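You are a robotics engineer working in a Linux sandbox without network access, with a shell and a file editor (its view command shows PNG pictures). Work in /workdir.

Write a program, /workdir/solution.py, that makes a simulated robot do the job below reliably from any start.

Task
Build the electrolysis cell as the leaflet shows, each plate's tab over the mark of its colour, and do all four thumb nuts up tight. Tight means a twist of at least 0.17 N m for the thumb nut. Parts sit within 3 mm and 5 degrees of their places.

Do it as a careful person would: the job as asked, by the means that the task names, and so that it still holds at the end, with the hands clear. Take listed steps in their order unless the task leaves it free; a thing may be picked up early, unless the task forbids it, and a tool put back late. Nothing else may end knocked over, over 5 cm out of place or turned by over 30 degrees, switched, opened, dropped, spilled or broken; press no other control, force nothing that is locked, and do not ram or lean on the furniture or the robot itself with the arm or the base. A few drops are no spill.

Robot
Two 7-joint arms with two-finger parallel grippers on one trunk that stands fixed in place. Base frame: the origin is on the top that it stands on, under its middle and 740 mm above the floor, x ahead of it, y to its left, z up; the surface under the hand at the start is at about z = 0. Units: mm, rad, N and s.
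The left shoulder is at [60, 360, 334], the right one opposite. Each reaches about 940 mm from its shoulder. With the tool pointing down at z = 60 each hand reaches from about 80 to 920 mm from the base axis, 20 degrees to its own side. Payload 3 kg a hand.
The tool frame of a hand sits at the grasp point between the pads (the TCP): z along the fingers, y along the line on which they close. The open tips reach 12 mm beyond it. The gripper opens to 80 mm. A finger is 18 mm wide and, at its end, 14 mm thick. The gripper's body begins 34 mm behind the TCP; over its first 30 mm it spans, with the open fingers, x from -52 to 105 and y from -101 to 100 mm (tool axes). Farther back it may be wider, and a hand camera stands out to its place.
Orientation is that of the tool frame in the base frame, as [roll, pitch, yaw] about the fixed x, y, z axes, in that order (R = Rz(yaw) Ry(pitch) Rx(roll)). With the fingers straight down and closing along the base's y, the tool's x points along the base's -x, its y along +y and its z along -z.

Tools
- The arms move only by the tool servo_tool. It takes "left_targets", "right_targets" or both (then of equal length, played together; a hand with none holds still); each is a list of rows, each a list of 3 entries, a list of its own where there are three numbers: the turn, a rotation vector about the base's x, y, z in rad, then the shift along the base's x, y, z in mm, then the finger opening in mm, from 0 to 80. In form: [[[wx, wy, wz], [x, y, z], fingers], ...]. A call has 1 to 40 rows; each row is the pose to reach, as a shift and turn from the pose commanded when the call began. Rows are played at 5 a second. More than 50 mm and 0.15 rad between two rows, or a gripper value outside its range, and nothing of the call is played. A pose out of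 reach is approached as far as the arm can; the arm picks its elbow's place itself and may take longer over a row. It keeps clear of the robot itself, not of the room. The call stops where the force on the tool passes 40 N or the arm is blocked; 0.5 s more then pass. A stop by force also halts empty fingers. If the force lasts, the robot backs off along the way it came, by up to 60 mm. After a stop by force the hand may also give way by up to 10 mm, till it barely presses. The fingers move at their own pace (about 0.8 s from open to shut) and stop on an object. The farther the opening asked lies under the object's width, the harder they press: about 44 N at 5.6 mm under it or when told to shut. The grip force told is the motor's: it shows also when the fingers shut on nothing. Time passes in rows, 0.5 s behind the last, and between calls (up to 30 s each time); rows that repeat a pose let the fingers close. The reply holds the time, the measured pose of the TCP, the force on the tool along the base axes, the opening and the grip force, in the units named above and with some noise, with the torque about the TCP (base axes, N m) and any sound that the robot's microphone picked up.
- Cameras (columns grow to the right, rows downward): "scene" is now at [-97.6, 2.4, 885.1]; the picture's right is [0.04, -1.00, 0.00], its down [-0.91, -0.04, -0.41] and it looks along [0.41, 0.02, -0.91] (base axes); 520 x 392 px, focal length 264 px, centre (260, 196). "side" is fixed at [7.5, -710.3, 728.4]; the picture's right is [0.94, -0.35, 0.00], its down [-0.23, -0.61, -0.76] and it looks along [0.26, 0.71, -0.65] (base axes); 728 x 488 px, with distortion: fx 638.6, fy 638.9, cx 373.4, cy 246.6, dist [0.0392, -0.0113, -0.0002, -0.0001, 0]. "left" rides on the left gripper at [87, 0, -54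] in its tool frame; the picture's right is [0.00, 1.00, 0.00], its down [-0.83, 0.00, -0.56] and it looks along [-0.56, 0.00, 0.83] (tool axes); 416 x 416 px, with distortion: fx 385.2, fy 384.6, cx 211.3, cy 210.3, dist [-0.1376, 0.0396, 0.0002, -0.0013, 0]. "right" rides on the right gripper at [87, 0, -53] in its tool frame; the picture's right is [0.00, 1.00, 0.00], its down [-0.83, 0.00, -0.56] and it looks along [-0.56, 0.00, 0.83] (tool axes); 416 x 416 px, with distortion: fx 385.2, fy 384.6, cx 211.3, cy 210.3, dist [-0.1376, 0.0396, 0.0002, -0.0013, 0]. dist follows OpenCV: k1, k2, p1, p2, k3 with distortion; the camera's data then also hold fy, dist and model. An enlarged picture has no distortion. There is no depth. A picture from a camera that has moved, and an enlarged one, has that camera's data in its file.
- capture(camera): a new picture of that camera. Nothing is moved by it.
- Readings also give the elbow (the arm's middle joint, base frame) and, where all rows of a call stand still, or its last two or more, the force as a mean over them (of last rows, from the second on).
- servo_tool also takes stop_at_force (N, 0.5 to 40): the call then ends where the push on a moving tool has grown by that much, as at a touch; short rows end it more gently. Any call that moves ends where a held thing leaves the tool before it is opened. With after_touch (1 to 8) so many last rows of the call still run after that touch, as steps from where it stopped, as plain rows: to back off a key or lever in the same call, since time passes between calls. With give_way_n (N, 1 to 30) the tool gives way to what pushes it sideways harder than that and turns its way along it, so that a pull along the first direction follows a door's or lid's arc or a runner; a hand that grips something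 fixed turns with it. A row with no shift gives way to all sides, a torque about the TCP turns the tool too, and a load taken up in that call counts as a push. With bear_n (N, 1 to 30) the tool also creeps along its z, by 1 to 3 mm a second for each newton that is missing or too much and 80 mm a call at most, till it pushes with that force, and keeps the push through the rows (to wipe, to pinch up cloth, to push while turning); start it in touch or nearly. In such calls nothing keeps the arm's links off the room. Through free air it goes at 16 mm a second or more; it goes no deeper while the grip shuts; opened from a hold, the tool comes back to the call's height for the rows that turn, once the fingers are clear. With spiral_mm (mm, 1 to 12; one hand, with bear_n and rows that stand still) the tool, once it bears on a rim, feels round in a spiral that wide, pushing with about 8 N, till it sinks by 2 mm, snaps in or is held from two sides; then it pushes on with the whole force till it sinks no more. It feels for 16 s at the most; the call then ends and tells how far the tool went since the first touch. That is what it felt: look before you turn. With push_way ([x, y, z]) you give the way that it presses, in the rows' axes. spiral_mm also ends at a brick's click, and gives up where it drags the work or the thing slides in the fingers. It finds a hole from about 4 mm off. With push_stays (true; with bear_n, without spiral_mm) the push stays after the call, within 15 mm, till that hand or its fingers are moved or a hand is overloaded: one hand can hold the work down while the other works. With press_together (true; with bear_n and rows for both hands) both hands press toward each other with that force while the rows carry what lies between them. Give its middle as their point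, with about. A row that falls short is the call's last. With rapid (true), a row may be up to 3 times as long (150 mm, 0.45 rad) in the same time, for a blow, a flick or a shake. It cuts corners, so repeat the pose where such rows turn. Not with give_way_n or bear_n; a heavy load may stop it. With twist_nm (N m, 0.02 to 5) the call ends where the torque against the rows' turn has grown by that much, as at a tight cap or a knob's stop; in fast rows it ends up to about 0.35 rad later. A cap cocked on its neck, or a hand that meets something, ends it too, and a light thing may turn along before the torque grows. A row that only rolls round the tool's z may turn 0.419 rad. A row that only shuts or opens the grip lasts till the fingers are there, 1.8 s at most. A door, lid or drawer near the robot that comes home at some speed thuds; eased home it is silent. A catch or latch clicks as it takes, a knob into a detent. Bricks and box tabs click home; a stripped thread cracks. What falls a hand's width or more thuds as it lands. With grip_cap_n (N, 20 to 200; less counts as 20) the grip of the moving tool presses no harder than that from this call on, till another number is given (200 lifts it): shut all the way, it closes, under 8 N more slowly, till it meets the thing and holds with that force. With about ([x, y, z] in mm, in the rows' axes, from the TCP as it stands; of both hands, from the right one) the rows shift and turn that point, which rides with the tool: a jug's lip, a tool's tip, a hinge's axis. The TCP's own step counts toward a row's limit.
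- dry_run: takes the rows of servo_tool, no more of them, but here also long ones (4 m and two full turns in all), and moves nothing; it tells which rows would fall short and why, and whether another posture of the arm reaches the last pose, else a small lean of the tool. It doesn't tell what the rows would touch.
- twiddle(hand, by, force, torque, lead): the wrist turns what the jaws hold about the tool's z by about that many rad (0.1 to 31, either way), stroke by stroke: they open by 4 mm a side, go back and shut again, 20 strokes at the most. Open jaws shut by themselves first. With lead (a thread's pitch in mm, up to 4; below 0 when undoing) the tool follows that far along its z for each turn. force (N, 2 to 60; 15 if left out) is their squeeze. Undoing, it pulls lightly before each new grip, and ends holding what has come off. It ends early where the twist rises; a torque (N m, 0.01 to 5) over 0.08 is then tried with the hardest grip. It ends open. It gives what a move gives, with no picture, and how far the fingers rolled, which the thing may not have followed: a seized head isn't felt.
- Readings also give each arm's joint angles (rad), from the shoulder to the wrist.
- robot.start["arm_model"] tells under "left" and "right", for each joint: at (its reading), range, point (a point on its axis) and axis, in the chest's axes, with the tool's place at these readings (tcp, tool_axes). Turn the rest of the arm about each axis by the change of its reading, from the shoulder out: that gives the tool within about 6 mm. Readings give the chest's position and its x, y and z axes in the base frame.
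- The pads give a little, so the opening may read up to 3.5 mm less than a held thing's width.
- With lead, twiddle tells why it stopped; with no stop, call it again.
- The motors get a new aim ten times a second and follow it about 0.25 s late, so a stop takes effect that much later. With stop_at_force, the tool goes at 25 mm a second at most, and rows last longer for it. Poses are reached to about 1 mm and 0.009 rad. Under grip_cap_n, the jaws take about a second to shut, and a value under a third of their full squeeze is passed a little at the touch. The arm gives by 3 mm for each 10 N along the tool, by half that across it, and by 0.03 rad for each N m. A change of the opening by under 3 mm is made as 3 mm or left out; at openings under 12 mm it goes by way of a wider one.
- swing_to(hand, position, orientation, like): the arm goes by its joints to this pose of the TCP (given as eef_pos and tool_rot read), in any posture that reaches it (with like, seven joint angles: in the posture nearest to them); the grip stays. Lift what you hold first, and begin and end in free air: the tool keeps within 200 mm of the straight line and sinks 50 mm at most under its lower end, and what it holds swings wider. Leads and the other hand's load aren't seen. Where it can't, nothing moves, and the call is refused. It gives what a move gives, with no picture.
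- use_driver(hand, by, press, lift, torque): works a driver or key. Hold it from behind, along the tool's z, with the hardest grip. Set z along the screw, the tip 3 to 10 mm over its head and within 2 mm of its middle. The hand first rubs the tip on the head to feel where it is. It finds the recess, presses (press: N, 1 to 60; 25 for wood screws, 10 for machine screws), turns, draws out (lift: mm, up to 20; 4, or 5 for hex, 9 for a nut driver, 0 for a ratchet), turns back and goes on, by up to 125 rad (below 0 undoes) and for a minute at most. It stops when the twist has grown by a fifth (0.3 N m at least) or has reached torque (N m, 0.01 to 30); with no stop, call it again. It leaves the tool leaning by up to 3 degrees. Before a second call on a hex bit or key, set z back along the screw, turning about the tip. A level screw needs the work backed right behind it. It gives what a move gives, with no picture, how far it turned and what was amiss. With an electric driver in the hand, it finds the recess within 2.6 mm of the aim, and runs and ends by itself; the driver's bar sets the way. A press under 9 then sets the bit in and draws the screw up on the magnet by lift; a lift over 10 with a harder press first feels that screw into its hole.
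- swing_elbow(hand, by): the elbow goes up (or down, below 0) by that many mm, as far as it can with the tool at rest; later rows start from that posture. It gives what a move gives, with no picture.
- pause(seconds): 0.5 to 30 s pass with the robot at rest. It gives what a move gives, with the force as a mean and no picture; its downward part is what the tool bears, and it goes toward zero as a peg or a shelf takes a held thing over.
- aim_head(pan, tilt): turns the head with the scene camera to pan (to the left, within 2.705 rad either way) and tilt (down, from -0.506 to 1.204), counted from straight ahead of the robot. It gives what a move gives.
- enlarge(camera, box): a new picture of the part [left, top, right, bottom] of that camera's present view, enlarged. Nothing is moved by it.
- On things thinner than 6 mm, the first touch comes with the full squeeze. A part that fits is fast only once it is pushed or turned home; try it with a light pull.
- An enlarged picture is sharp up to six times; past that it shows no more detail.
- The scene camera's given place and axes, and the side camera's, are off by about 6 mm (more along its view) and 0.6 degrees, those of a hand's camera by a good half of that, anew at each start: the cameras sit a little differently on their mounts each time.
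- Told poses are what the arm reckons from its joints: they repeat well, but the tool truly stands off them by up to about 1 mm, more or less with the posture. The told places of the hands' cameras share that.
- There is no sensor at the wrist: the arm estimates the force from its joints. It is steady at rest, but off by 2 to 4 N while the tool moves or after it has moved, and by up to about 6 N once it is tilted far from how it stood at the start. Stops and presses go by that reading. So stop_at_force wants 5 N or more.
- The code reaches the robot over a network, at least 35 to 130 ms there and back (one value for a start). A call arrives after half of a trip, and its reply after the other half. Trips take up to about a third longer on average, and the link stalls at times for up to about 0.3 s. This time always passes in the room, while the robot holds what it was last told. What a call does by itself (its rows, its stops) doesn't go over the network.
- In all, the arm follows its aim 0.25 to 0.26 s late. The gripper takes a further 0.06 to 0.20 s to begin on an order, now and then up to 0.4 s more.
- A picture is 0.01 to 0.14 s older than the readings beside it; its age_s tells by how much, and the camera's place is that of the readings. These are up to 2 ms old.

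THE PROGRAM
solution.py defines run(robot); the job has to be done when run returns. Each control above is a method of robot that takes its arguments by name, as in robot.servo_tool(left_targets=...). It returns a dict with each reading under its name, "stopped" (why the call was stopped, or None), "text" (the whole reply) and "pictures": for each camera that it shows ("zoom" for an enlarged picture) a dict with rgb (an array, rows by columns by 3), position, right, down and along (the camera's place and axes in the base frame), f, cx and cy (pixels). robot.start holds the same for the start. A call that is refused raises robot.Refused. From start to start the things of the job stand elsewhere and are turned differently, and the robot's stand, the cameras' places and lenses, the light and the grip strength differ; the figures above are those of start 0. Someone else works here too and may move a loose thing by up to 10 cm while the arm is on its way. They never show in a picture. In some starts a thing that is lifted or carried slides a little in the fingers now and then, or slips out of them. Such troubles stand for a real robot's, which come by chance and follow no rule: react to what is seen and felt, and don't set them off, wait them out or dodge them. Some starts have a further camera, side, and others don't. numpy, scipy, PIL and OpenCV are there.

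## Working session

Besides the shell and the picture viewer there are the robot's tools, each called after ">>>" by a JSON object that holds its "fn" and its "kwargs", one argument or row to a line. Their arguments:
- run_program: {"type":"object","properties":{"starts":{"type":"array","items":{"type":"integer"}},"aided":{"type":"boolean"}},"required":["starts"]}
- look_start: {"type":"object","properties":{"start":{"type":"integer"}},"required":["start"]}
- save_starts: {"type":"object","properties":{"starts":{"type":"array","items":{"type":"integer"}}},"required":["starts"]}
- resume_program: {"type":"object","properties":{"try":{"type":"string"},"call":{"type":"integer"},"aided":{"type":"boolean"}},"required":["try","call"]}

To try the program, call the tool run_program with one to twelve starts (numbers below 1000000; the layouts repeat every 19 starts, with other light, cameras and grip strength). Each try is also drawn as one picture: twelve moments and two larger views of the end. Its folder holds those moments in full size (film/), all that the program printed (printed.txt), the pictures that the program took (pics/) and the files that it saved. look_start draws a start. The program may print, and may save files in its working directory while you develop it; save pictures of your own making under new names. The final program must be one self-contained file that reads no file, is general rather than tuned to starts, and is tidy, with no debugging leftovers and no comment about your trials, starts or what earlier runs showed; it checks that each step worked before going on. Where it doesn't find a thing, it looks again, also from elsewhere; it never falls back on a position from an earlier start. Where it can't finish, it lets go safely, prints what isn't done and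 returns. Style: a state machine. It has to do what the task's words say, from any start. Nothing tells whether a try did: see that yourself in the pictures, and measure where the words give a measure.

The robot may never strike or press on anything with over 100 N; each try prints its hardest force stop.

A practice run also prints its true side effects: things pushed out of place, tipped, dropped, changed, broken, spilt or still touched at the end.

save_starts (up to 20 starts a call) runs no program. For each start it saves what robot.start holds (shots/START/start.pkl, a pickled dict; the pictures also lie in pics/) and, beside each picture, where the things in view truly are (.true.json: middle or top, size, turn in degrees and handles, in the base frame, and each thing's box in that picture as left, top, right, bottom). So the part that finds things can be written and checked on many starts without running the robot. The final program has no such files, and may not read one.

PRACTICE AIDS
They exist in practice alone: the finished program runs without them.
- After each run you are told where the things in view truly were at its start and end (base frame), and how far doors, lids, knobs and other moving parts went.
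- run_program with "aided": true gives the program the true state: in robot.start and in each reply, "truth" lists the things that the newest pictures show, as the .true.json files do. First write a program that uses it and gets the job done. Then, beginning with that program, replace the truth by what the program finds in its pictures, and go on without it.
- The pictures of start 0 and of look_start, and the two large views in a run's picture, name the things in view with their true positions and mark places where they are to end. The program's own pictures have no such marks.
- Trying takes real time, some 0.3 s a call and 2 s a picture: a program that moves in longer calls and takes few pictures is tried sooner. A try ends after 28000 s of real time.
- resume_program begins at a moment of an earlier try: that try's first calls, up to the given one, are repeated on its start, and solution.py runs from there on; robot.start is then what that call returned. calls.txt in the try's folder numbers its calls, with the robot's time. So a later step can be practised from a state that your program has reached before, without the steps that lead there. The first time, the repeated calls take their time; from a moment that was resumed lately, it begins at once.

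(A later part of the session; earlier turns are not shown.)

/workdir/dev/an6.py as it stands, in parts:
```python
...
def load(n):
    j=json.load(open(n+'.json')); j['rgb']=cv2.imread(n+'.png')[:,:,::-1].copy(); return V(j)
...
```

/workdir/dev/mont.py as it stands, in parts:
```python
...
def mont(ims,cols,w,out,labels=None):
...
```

View /workdir/v/a.png

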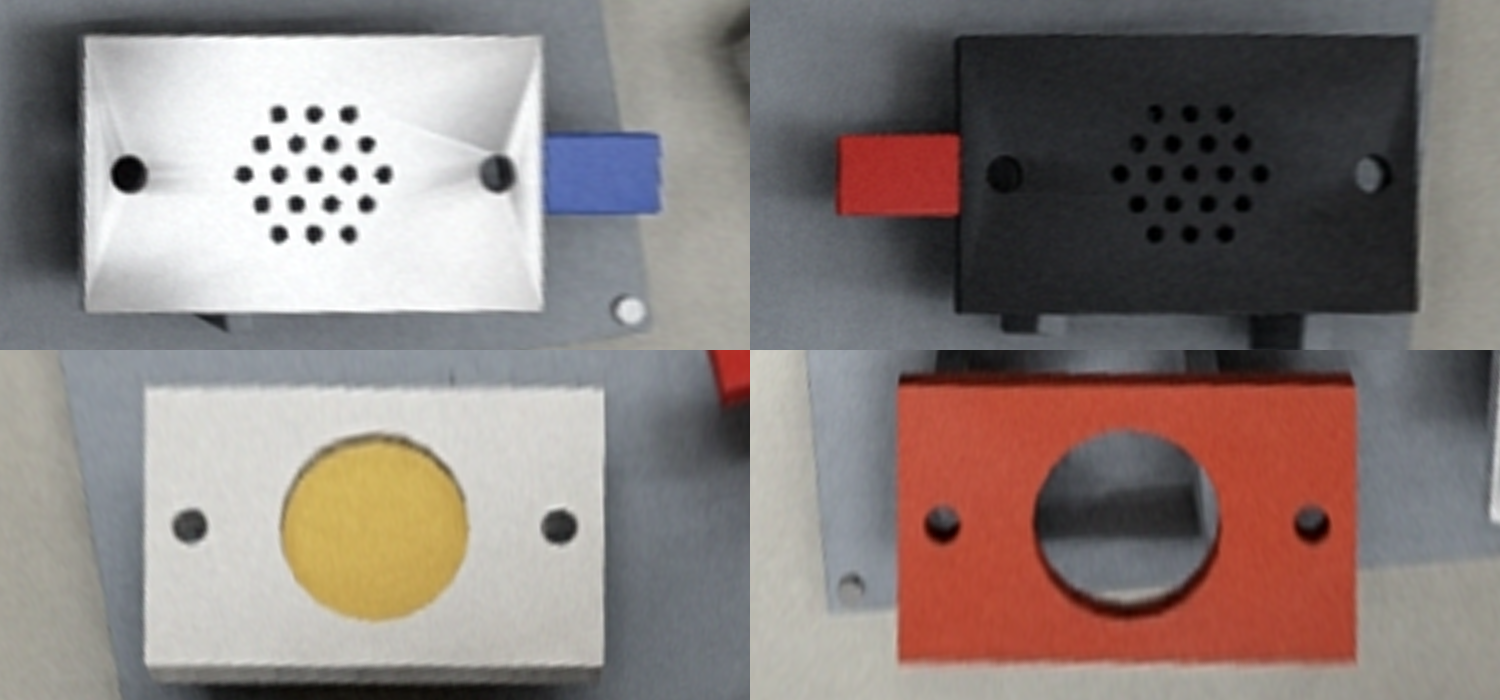

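View /workdir/v/b.png

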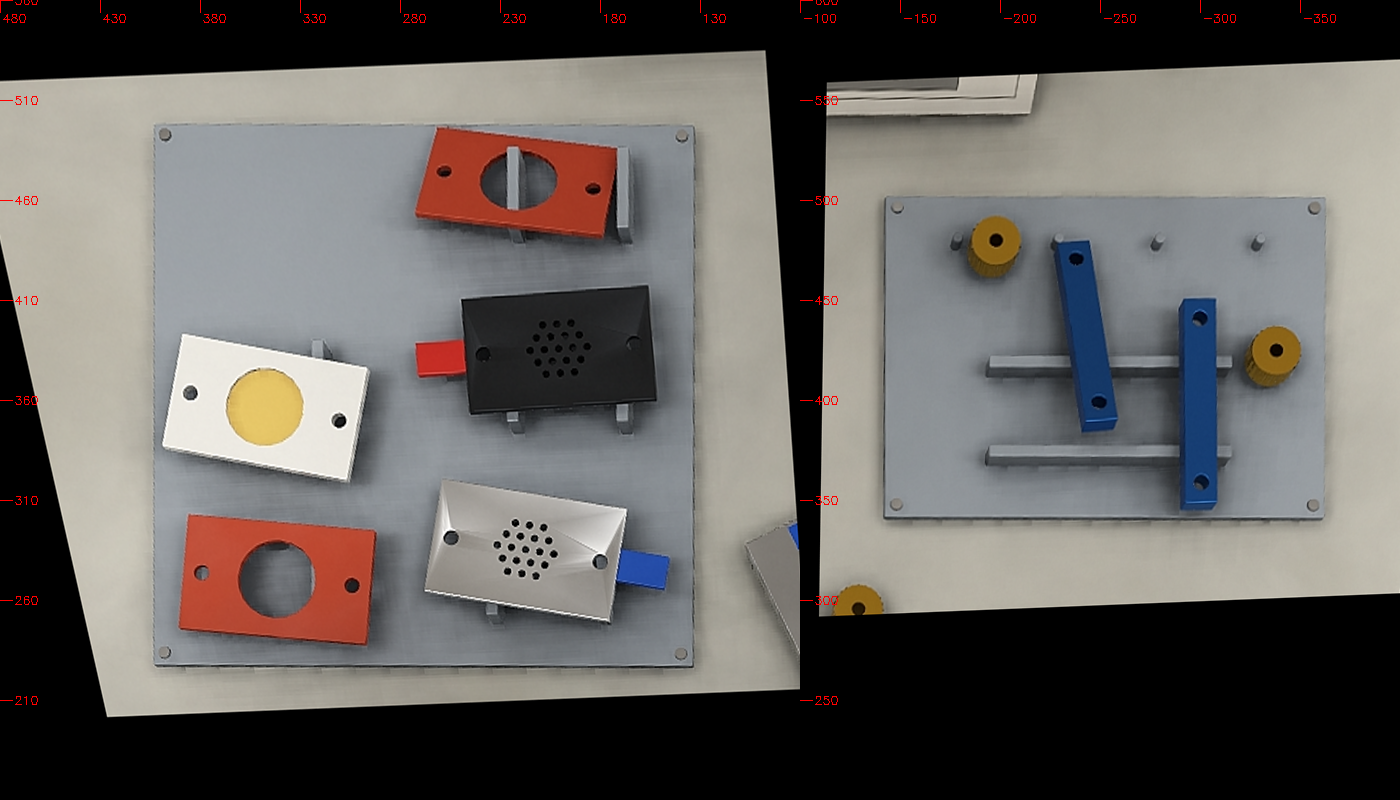

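```bash
cd /workdir/dev; cat > m0_head.py <<'EOF'
"""Builds the electrolysis cell: five sheets, the top block, two clamp bars and four thumb nuts.

The head camera finds things roughly. The hand cameras, calibrated on the cell's coloured marks,
fit edge models of the parts before each grip, in the grip, and after each part is put on.
Lengths are in mm, angles in rad; a pose is a 4 x 4 matrix in the base frame.
"""
import itertools
import math
from dataclasses import dataclass, field

import cv2
import numpy as np
from scipy.spatial.transform import Rotation

HANDS = ("left", "right")
OTHER = {"left": "right", "right": "left"}


class Trouble(Exception):
    """A step did not work out; the state machine decides what to try next."""


# ---------------------------------------------------------------- poses

def pose(shift=(0, 0, 0), turn=(0, 0, 0)):
    """The pose with this position and rotation vector."""
    T = np.eye(4)
    T[:3, :3] = Rotation.from_rotvec(np.array(turn, float)).as_matrix()
    T[:3, 3] = shift
    return T


def flat(x, y, z, yaw):
    return pose((x, y, z), (0, 0, yaw))


def moved(T, shift):
    """T shifted along the base axes."""
    return pose(shift) @ T


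def inverse(T):
    return np.linalg.inv(T)


def carry(T, points):
    return np.asarray(points, float) @ T[:3, :3].T + T[:3, 3]


def turn_of(R):
    return Rotation.from_matrix(R[:3, :3]).as_rotvec()


def yaw_of(T):
    return math.atan2(T[1, 0], T[0, 0])


def tilt_of(T):
    return math.acos(min(1.0, abs(T[2, 2])))


def apart(A, B):
    """The distance and the angle between two poses."""
    return np.linalg.norm(A[:3, 3] - B[:3, 3]), np.linalg.norm(turn_of(A @ inverse(B)))


def between(A, B, share):
    T = pose(turn=share * turn_of(B @ inverse(A))) @ A
    T[:3, 3] = A[:3, 3] + share * (B[:3, 3] - A[:3, 3])
    return T


DOWN = pose(turn=(math.pi, 0, 0))
HALF_TURN = pose(turn=(0, 0, math.pi))

EOF
cat > m1_body.py <<'EOF'

# ---------------------------------------------------------------- the arms
# The right arm is modelled; the left one is its mirror image.

LINKS = ((0, 333, 0), (0, 0, -1), (0, 316, 1), (82.5, 0, 1), (-82.5, 384, -1), (0, 0, 1), (88, 0, 1))
FOOT = np.array([60.0, -360.0, 1.0])
TOOL_LENGTH = 207.0
JOINT_SIGN = np.array([1, 1, 1, -1, 1, -1, 1.0])
JOINT_ZERO = np.array([0, 0, 0, 0, 0, math.pi, math.pi])
JOINT_LOW = np.array([-2.86, -1.725, -2.86, 0.11, -2.86, -0.57, -3.645])
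JOINT_HIGH = np.array([2.86, 1.725, 2.86, 3.035, 2.86, 3.12, 2.075])
MIRROR = {"right": np.eye(4), "left": np.diag([1.0, -1, 1, 1])}
PARKED = np.array([-1.8, 0.05, 0, 2.4, 0, 0.7, -0.8])

# Spheres that cover an arm: link, centre in the link's frame, radius.
SPHERES = np.array(
    [(0, 0, 0, 40, 78), (0, 0, 0, 90, 72), (0, -85, 0, 50, 70),
     (1, 0, 0, -190, 60), (1, 0, 0, -130, 60), (1, 0, -35, -70, 60), (1, 0, -30, 0, 60), (1, 0, -70, 0, 60),
     (2, 0, 0, 30, 60), (2, 0, 0, 70, 60), (2, 0, -70, 35, 60), (2, 0, -120, 0, 60), (2, 0, -170, 0, 60),
     (3, 0, 0, -100, 58), (3, 40, 30, -40, 56), (3, 82, 60, 0, 55), (3, 82, 20, 0, 55),
     (4, 0, 0, 20, 55), (4, 0, 0, 60, 55), (4, -45, 45, 30, 56), (4, -82, 100, 0, 58),
     (5, 0, 0, -230, 58), (5, 0, 35, -180, 50), (5, 0, 75, -130, 32), (5, 0, 82, -80, 34),
     (5, 0, 50, 0, 52), (5, 0, 70, 0, 50), (6, 0, 0, 0, 52), (6, 88, 32, 0, 48), (6, 88, -10, 0, 48),
     (7, 0, 0, -140, 47), (7, 0, -65, -122, 28), (7, 87, 0, -54, 22), (7, 55, 0, -75, 22), (7, -20, 0, -70, 32)]
    + [(7, 0, y, z, 33) for y in (-68, -34, 0, 34, 68) for z in (-66, -80)], float)
SPHERE_LINK = SPHERES[:, 0].astype(int)
RADII = SPHERES[:, 4]
UPPER, LOWER = SPHERE_LINK <= 2, SPHERE_LINK >= 5
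MOVING = SPHERE_LINK >= 3
# The post that carries the head leans back from the origin.
POST = np.array([(-8, 0, 20, 48), (-5, 0, 60, 30)] + [(-25 - 0.17 * z, 0, z, 30) for z in range(100, 900, 40)], float)
BODY_MARGIN = 31.0
FINGERTIPS = np.array([(x, y, 12.0) for x in (-48, 48) for y in (-56, 56)])


def link_step(i, angle):
    a, d, sin_twist = LINKS[i]
    cos_twist = 1 - abs(sin_twist)
    c, s = np.cos(angle), np.sin(angle)
    zero = np.zeros_like(c)
    rows = [[c, -s, zero, zero + a],
            [s * cos_twist, c * cos_twist, zero - sin_twist, zero - d * sin_twist],
            [s * sin_twist, c * sin_twist, zero + cos_twist, zero + d * cos_twist],
            [zero, zero, zero, zero + 1]]
    return np.moveaxis(np.array(rows), -1, 0)


def link_frames(q):
    """The right arm's eight frames, the last one at the TCP, for each row of joint angles."""
    q = np.atleast_2d(q) * JOINT_SIGN + JOINT_ZERO
    frames = [np.tile(pose(FOOT), (len(q), 1, 1))]
    for i in range(7):
        frames.append(frames[-1] @ link_step(i, q[:, i]))
    frames[7][:, :3, 3] += TOOL_LENGTH * frames[7][:, :3, 2]
    return np.stack(frames, 1)


def tool_poses(hand, q):
    return MIRROR[hand] @ link_frames(q)[:, 7] @ MIRROR[hand]


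def sphere_centres(hand, q):
    frames = link_frames(q)[:, SPHERE_LINK]
    centres = np.einsum("nkij,kj->nki", frames[..., :3, :3], SPHERES[:, 1:4]) + frames[..., :3, 3]
    return centres @ MIRROR[hand][:3, :3]


def postures(hand, T):
    """Joint angles that give the tool pose T, in closed form for a sweep of the last joint."""
    T = MIRROR[hand] @ T @ MIRROR[hand]
    q7 = np.linspace(JOINT_LOW[6], JOINT_HIGH[6], 150) + JOINT_ZERO[6]
    R6 = T[:3, :3] @ link_step(6, q7)[:, :3, :3].transpose(0, 2, 1)
    to_shoulder = FOOT + (0, 0, 333) - (T[:3, 3] - TOOL_LENGTH * T[:3, 2] - 88 * R6[:, :, 0])
    upper, fore = math.hypot(82.5, 316), math.hypot(82.5, 384)
    cos_elbow = (upper ** 2 + fore ** 2 - (to_shoulder ** 2).sum(1)) / (2 * upper * fore)
    q4 = np.arccos(np.clip(cos_elbow, -1, 1)) - math.pi - math.atan2(82.5, 316) - math.atan2(82.5, 384)
    vx = 82.5 - 82.5 * np.cos(q4) - 316 * np.sin(q4)
    vy = 82.5 * np.sin(q4) - 316 * np.cos(q4) - 384
    v6 = np.einsum("nij,ni->nj", R6, to_shoulder)
    good = np.flatnonzero((abs(cos_elbow) < 0.995) & (abs(v6[:, 2]) < abs(vx)))
    q5 = np.arcsin(v6[good, 2] / vx[good])
    q5 = np.concatenate([q5, math.pi - q5])
    q4, q7, R6, vx, vy, v6 = (a[np.tile(good, 2)] for a in (q4, q7, R6, vx, vy, v6))
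    q6 = np.arctan2(vy, vx * np.cos(q5)) - np.arctan2(v6[:, 1], v6[:, 0])
    R3 = R6 @ (link_step(3, q4) @ link_step(4, q5) @ link_step(5, q6))[:, :3, :3].transpose(0, 2, 1)
    q = np.concatenate([
        np.stack([np.arctan2(s * R3[:, 1, 2], s * R3[:, 0, 2]), s * np.arccos(np.clip(R3[:, 2, 2], -1, 1)),
                  np.arctan2(s * R3[:, 2, 1], -s * R3[:, 2, 0]), q4, q5, q6, q7], 1) for s in (1, -1)])
    middle = (JOINT_LOW + JOINT_HIGH) / 2
    q = ((q - JOINT_ZERO) * JOINT_SIGN - middle + math.pi) % math.tau - math.pi + middle
    return q[((q > JOINT_LOW) & (q < JOINT_HIGH)).all(1) & (abs(q[:, 2]) < 2.0)]


def follow(hand, q, goal):
    """The postures along a straight move from q to the pose goal, or None if it falls short."""
    start = link_frames(q)[0, 7]
    goal = MIRROR[hand] @ goal @ MIRROR[hand]
    distance, angle = apart(start, goal)
    steps = max(1, math.ceil(distance / 25), math.ceil(angle / 0.15))
    path, q = [], np.array(q, float)
    for step in range(1, steps + 1):
        aim = between(start, goal, step / steps)
        for _ in range(12):
            frames = link_frames(q)[0]
            tool = frames[7]
            error = np.r_[aim[:3, 3] - tool[:3, 3], 300 * turn_of(aim[:3, :3] @ tool[:3, :3].T)]
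            if np.linalg.norm(error) < 0.5:
                break
            axes = frames[1:, :3, 2] * JOINT_SIGN[:, None]
            J = np.c_[np.cross(axes, tool[:3, 3] - frames[1:, :3, 3]), 300 * axes].T
            for _ in range(2):
                change = J.T @ np.linalg.solve(J @ J.T + 25 * np.eye(6), error)
                J = J * ~(((q >= JOINT_HIGH) & (change > 0)) | ((q <= JOINT_LOW) & (change < 0)))
            q = np.clip(q + change, JOINT_LOW, JOINT_HIGH)
        else:
            return None
        path.append(q)
    return np.array(path)


def gaps(centres, radii, others, other_radii):
    """The least gap between two sets of spheres, for each posture."""
    squares = ((centres ** 2).sum(-1)[..., None] + (others ** 2).sum(-1)[..., None, :]
               - 2 * centres @ np.swapaxes(others, -1, -2))
    return (np.sqrt(np.maximum(squares, 0)) - radii[:, None] - other_radii).min((1, 2))


def off_slab(points, T, half):
    """How far points lie outside a box with the pose T and these half sizes."""
    d = abs((points - T[:3, 3]) @ T[:3, :3]) - half
    return np.linalg.norm(np.maximum(d, 0), axis=-1) + np.minimum(d.max(-1), 0)


LEAFLET_HALF = np.array([210.0, 96.5, 132.5])


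class Room:
    """What the arms have to keep clear of. The leaflet's y axis points to the wall behind it."""

    def __init__(self):
        self.leaflet = None
        self.cell = None

    def off_leaflet(self, points):
        local = (points - self.leaflet[:3, 3]) @ self.leaflet[:3, :3]
        slope = np.array([0, -LEAFLET_HALF[2], LEAFLET_HALF[1]]) / math.hypot(*LEAFLET_HALF[1:])
        stand = np.maximum(off_slab(points, self.leaflet, LEAFLET_HALF), local @ slope - 3)
        return np.minimum(stand, self.leaflet[0, 3] + LEAFLET_HALF[1] + 25 - points[..., 0])

    def clearance(self, hand, q, other=PARKED, travelling=False):
        """The room to spare for each posture; below 0 the posture is too close to something."""
        centres = sphere_centres(hand, q)
        moving, radii = centres[:, MOVING], RADII[MOVING]
        spare = [gaps(centres[:, LOWER], RADII[LOWER], centres[:, UPPER], RADII[UPPER]) - BODY_MARGIN,
                 gaps(moving, radii, sphere_centres(OTHER[hand], other)[0], RADII) - BODY_MARGIN,
                 gaps(moving, radii, POST[:, :3], POST[:, 3]) - BODY_MARGIN]
        arm = SPHERE_LINK[MOVING] < 7
        spare.append((moving[:, arm, 2] - radii[arm]).min(1) - 50)
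        if travelling:
            tools = tool_poses(hand, q)
            tips = FINGERTIPS @ tools[:, :3, :3].transpose(0, 2, 1) + tools[:, None, :3, 3]
            moving, radii = np.concatenate([moving, tips], 1), np.r_[radii, np.zeros(len(FINGERTIPS))]
            spare.append((moving[..., 2] - radii).min(1) - 55)
            if self.cell is not None:
                body = off_slab(moving, self.cell @ pose((0, 0, 45)), np.array([75, 55, 45])) - radii
                spare.append(body.min(1) - 12)
        if self.leaflet is not None:
            spare.append((self.off_leaflet(moving) - radii).min(1) - (25 if travelling else 12))
        return np.min(spare, 0)

    def posture(self, hand, T, near=None, travelling=False):
        """The best clear posture for the tool pose T and its cost, or (None, inf)."""
        q = postures(hand, T)
        if len(q) == 0:
            return None, math.inf
        spare = self.clearance(hand, q, travelling=travelling)
        slack = np.minimum(q - JOINT_LOW, JOINT_HIGH - q)
        cost = (np.maximum(0, 1 - slack / (0.3, 0.3, 0.3, 0.12, 0.3, 0.3, 0.45)) ** 2).sum(1) * 2
        cost += 2.5 * np.maximum(0, 1 - spare / 25) + 0.25 * q[:, 2] ** 2 + 0.4 * q[:, 4] ** 2
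        if near is not None:
            cost += 0.12 * abs(q - near).sum(1)
        cost[spare < 0] = math.inf
        best = cost.argmin()
        return (q[best], cost[best]) if cost[best] < math.inf else (None, math.inf)

    def leg_clear(self, hand, a, b, other):
        """Whether the joints can go straight from a to b, no closer to anything than at the ends."""
        q = np.linspace(a, b, 3 + int(abs(b - a).max() / 0.06))
        tools = tool_poses(hand, q)[:, :3, 3]
        chord = np.linspace(tools[0], tools[-1], 30)
        if np.linalg.norm(tools[:, None] - chord, axis=2).min(1).max() > 160:
            return False
        if tools[:, 2].min() < min(tools[0, 2], tools[-1, 2]) - 35:
            return False
        spare = self.clearance(hand, q, other, travelling=True)
        return spare.min() >= min(0, spare[0], spare[-1]) - 1.5

    def route(self, hand, start, goal, other):
        """The postures to swing through from start to goal: the shortest chain of clear legs."""
        if self.leg_clear(hand, start, goal, other):
            return [goal]
        stops = [start, goal]
        for end in (start, goal):
            tool = tool_poses(hand, end)[0]
            outward = tool[:3, 3] - MIRROR[hand][:3, :3] @ FOOT
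            outward *= (1, 1, 0) / np.linalg.norm(outward[:2])
            for out, up in ((0, 90), (90, 70), (-70, 130)):
                path = follow(hand, end, moved(tool, out * outward + (0, 0, up)))
                if path is not None:
                    stops.append(path[-1])
        for q1, q7 in itertools.product((-1.2, -0.5, 0.1, 0.6, 1.0), (start[6], goal[6])):
            stops.append(np.array([q1, -0.15, 0, 2.2, 0, 1.1, q7]))
        stops = np.array(stops)
        usable = self.clearance(hand, stops, other, travelling=True) > 5
        usable[:2] = True
        stops = stops[usable]
        length = abs(stops[:, None] - stops).max(2) + 0.2 * abs(stops[:, None] - stops).sum(2) + 0.8
        frontier, seen = [(0.0, [0])], set()
        while frontier:
            frontier.sort(key=lambda entry: entry[0] + length[entry[1][-1], 1] * (entry[1][-1] != 1))
            so_far, chain = frontier.pop(0)
            last = chain[-1]
            if last in seen or (len(chain) > 1 and not self.leg_clear(hand, stops[chain[-2]], stops[last], other)):
                continue
            if last == 1:
                return list(stops[chain[1:]])
            seen.add(last)
            frontier += [(so_far + length[last, n], chain + [n]) for n in range(len(stops)) if n not in seen]
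        raise Trouble(f"the {hand} arm has no clear way")

EOF
cat > t1.py <<'EOF'
exec(open('m0_head.py').read()+open('m1_body.py').read())
import pickle,re,time
D=pickle.load(open('../runs/005_start0/dry.pkl','rb'))
room=Room(); out=[]
for d in D:
    if d['tag'][0]!='post': continue
    m=re.search(r'\(row (\d+): ([^;]*)',d['text'])
    if not m or 'body' not in m[2]: continue
    T=np.eye(4);T[:3,:3]=d['R'];T[:3,3]=d['pts'][int(m[1])-1]
    q=postures('right',T)
    if not len(q): continue
    q=q[np.abs(q-d['q']['right']).sum(1).argmin()]
    c=sphere_centres('right',q); out.append((round(d['tag'][1],1),d['tag'][2],d['tag'][3],round(gaps(c[:,MOVING],RADII[MOVING],POST[:,:3],POST[:,3])[0])))
print(out)
print(tool_poses('left',PARKED).round(2))
t=time.time(); q,c=room.posture('left',flat(300,0,50,1)@DOWN); print(q,c,time.time()-t)
t=time.time(); print(follow('left',q,flat(300,0,150,1)@DOWN)[-1],time.time()-t)
t=time.time(); print(room.route('left',PARKED,room.posture('left',flat(300,0,150,1)@DOWN)[0],PARKED),time.time()-t)
EOF
python3 t1.py; cd ..; python3 - <<'EOF'
import pickle,cv2,sys
sys.path.insert(0,'dev'); from mont import mont
mont([pickle.load(open(f'shots/{s}/start.pkl','rb'))['pictures']['scene']['rgb'][:,:,::-1].copy() for s in (9,10,13,15,16,17)],3,520,'v/a.png')
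EOF
```

```text
[(3.1, 0, 15, 7), (3.1, 0, 60, 11), (3.1, 0, 120, 22), (3.1, 0, 220, 12), (3.1, -0.7, 15, 27), (3.1, -0.7, 60, 13), (3.1, -0.7, 220, 33), (-1.6, 0, 15, 17), (-1.6, 0, 60, 24), (-1.6, 0, 120, 25), (-1.6, 0, 220, 22), (-1.6, -0.7, 15, 39), (-1.6, -0.7, 60, 30), (-1.6, -0.7, 220, 41), (0, 0, 15, 8), (0, 0, 60, 24), (0, 0, 120, 24), (0, -0.7, 15, 79), (0, -0.7, 60, 23), (0, -0.7, 220, 25), (1.6, 0, 15, 17), (1.6, 0, 60, 21), (1.6, 0, 120, 25), (1.6, 0, 220, 22)]
[[[-5.400e-01 -8.400e-01  0.000e+00 -5.199e+01]
  [-8.400e-01  5.400e-01 -1.000e-02  8.400e+02]
  [ 1.000e-02 -1.000e-02 -1.000e+00  1.946e+02]
  [ 0.000e+00  0.000e+00  0.000e+00  1.000e+00]]]
[ 0.97048009  0.30533824  0.00978548  2.59744873 -0.01243464  0.23883718
 -1.14969799] 8.578697749885245e-05 0.003993511199951172
[ 9.65969192e-01  1.48512478e-03  1.68167386e-02  2.62250223e+00
 -5.03483679e-05  5.17604841e-01 -1.15876296e+00] 0.003988742828369141
[array([-0.5 , -0.15,  0.  ,  2.2 ,  0.  ,  1.1 , -0.8 ]), array([-0.35570126,  0.00644313,  1.3365943 ,  2.62248583, -0.01266552,
        0.51764606, -1.14969799])] 0.03529191017150879
```

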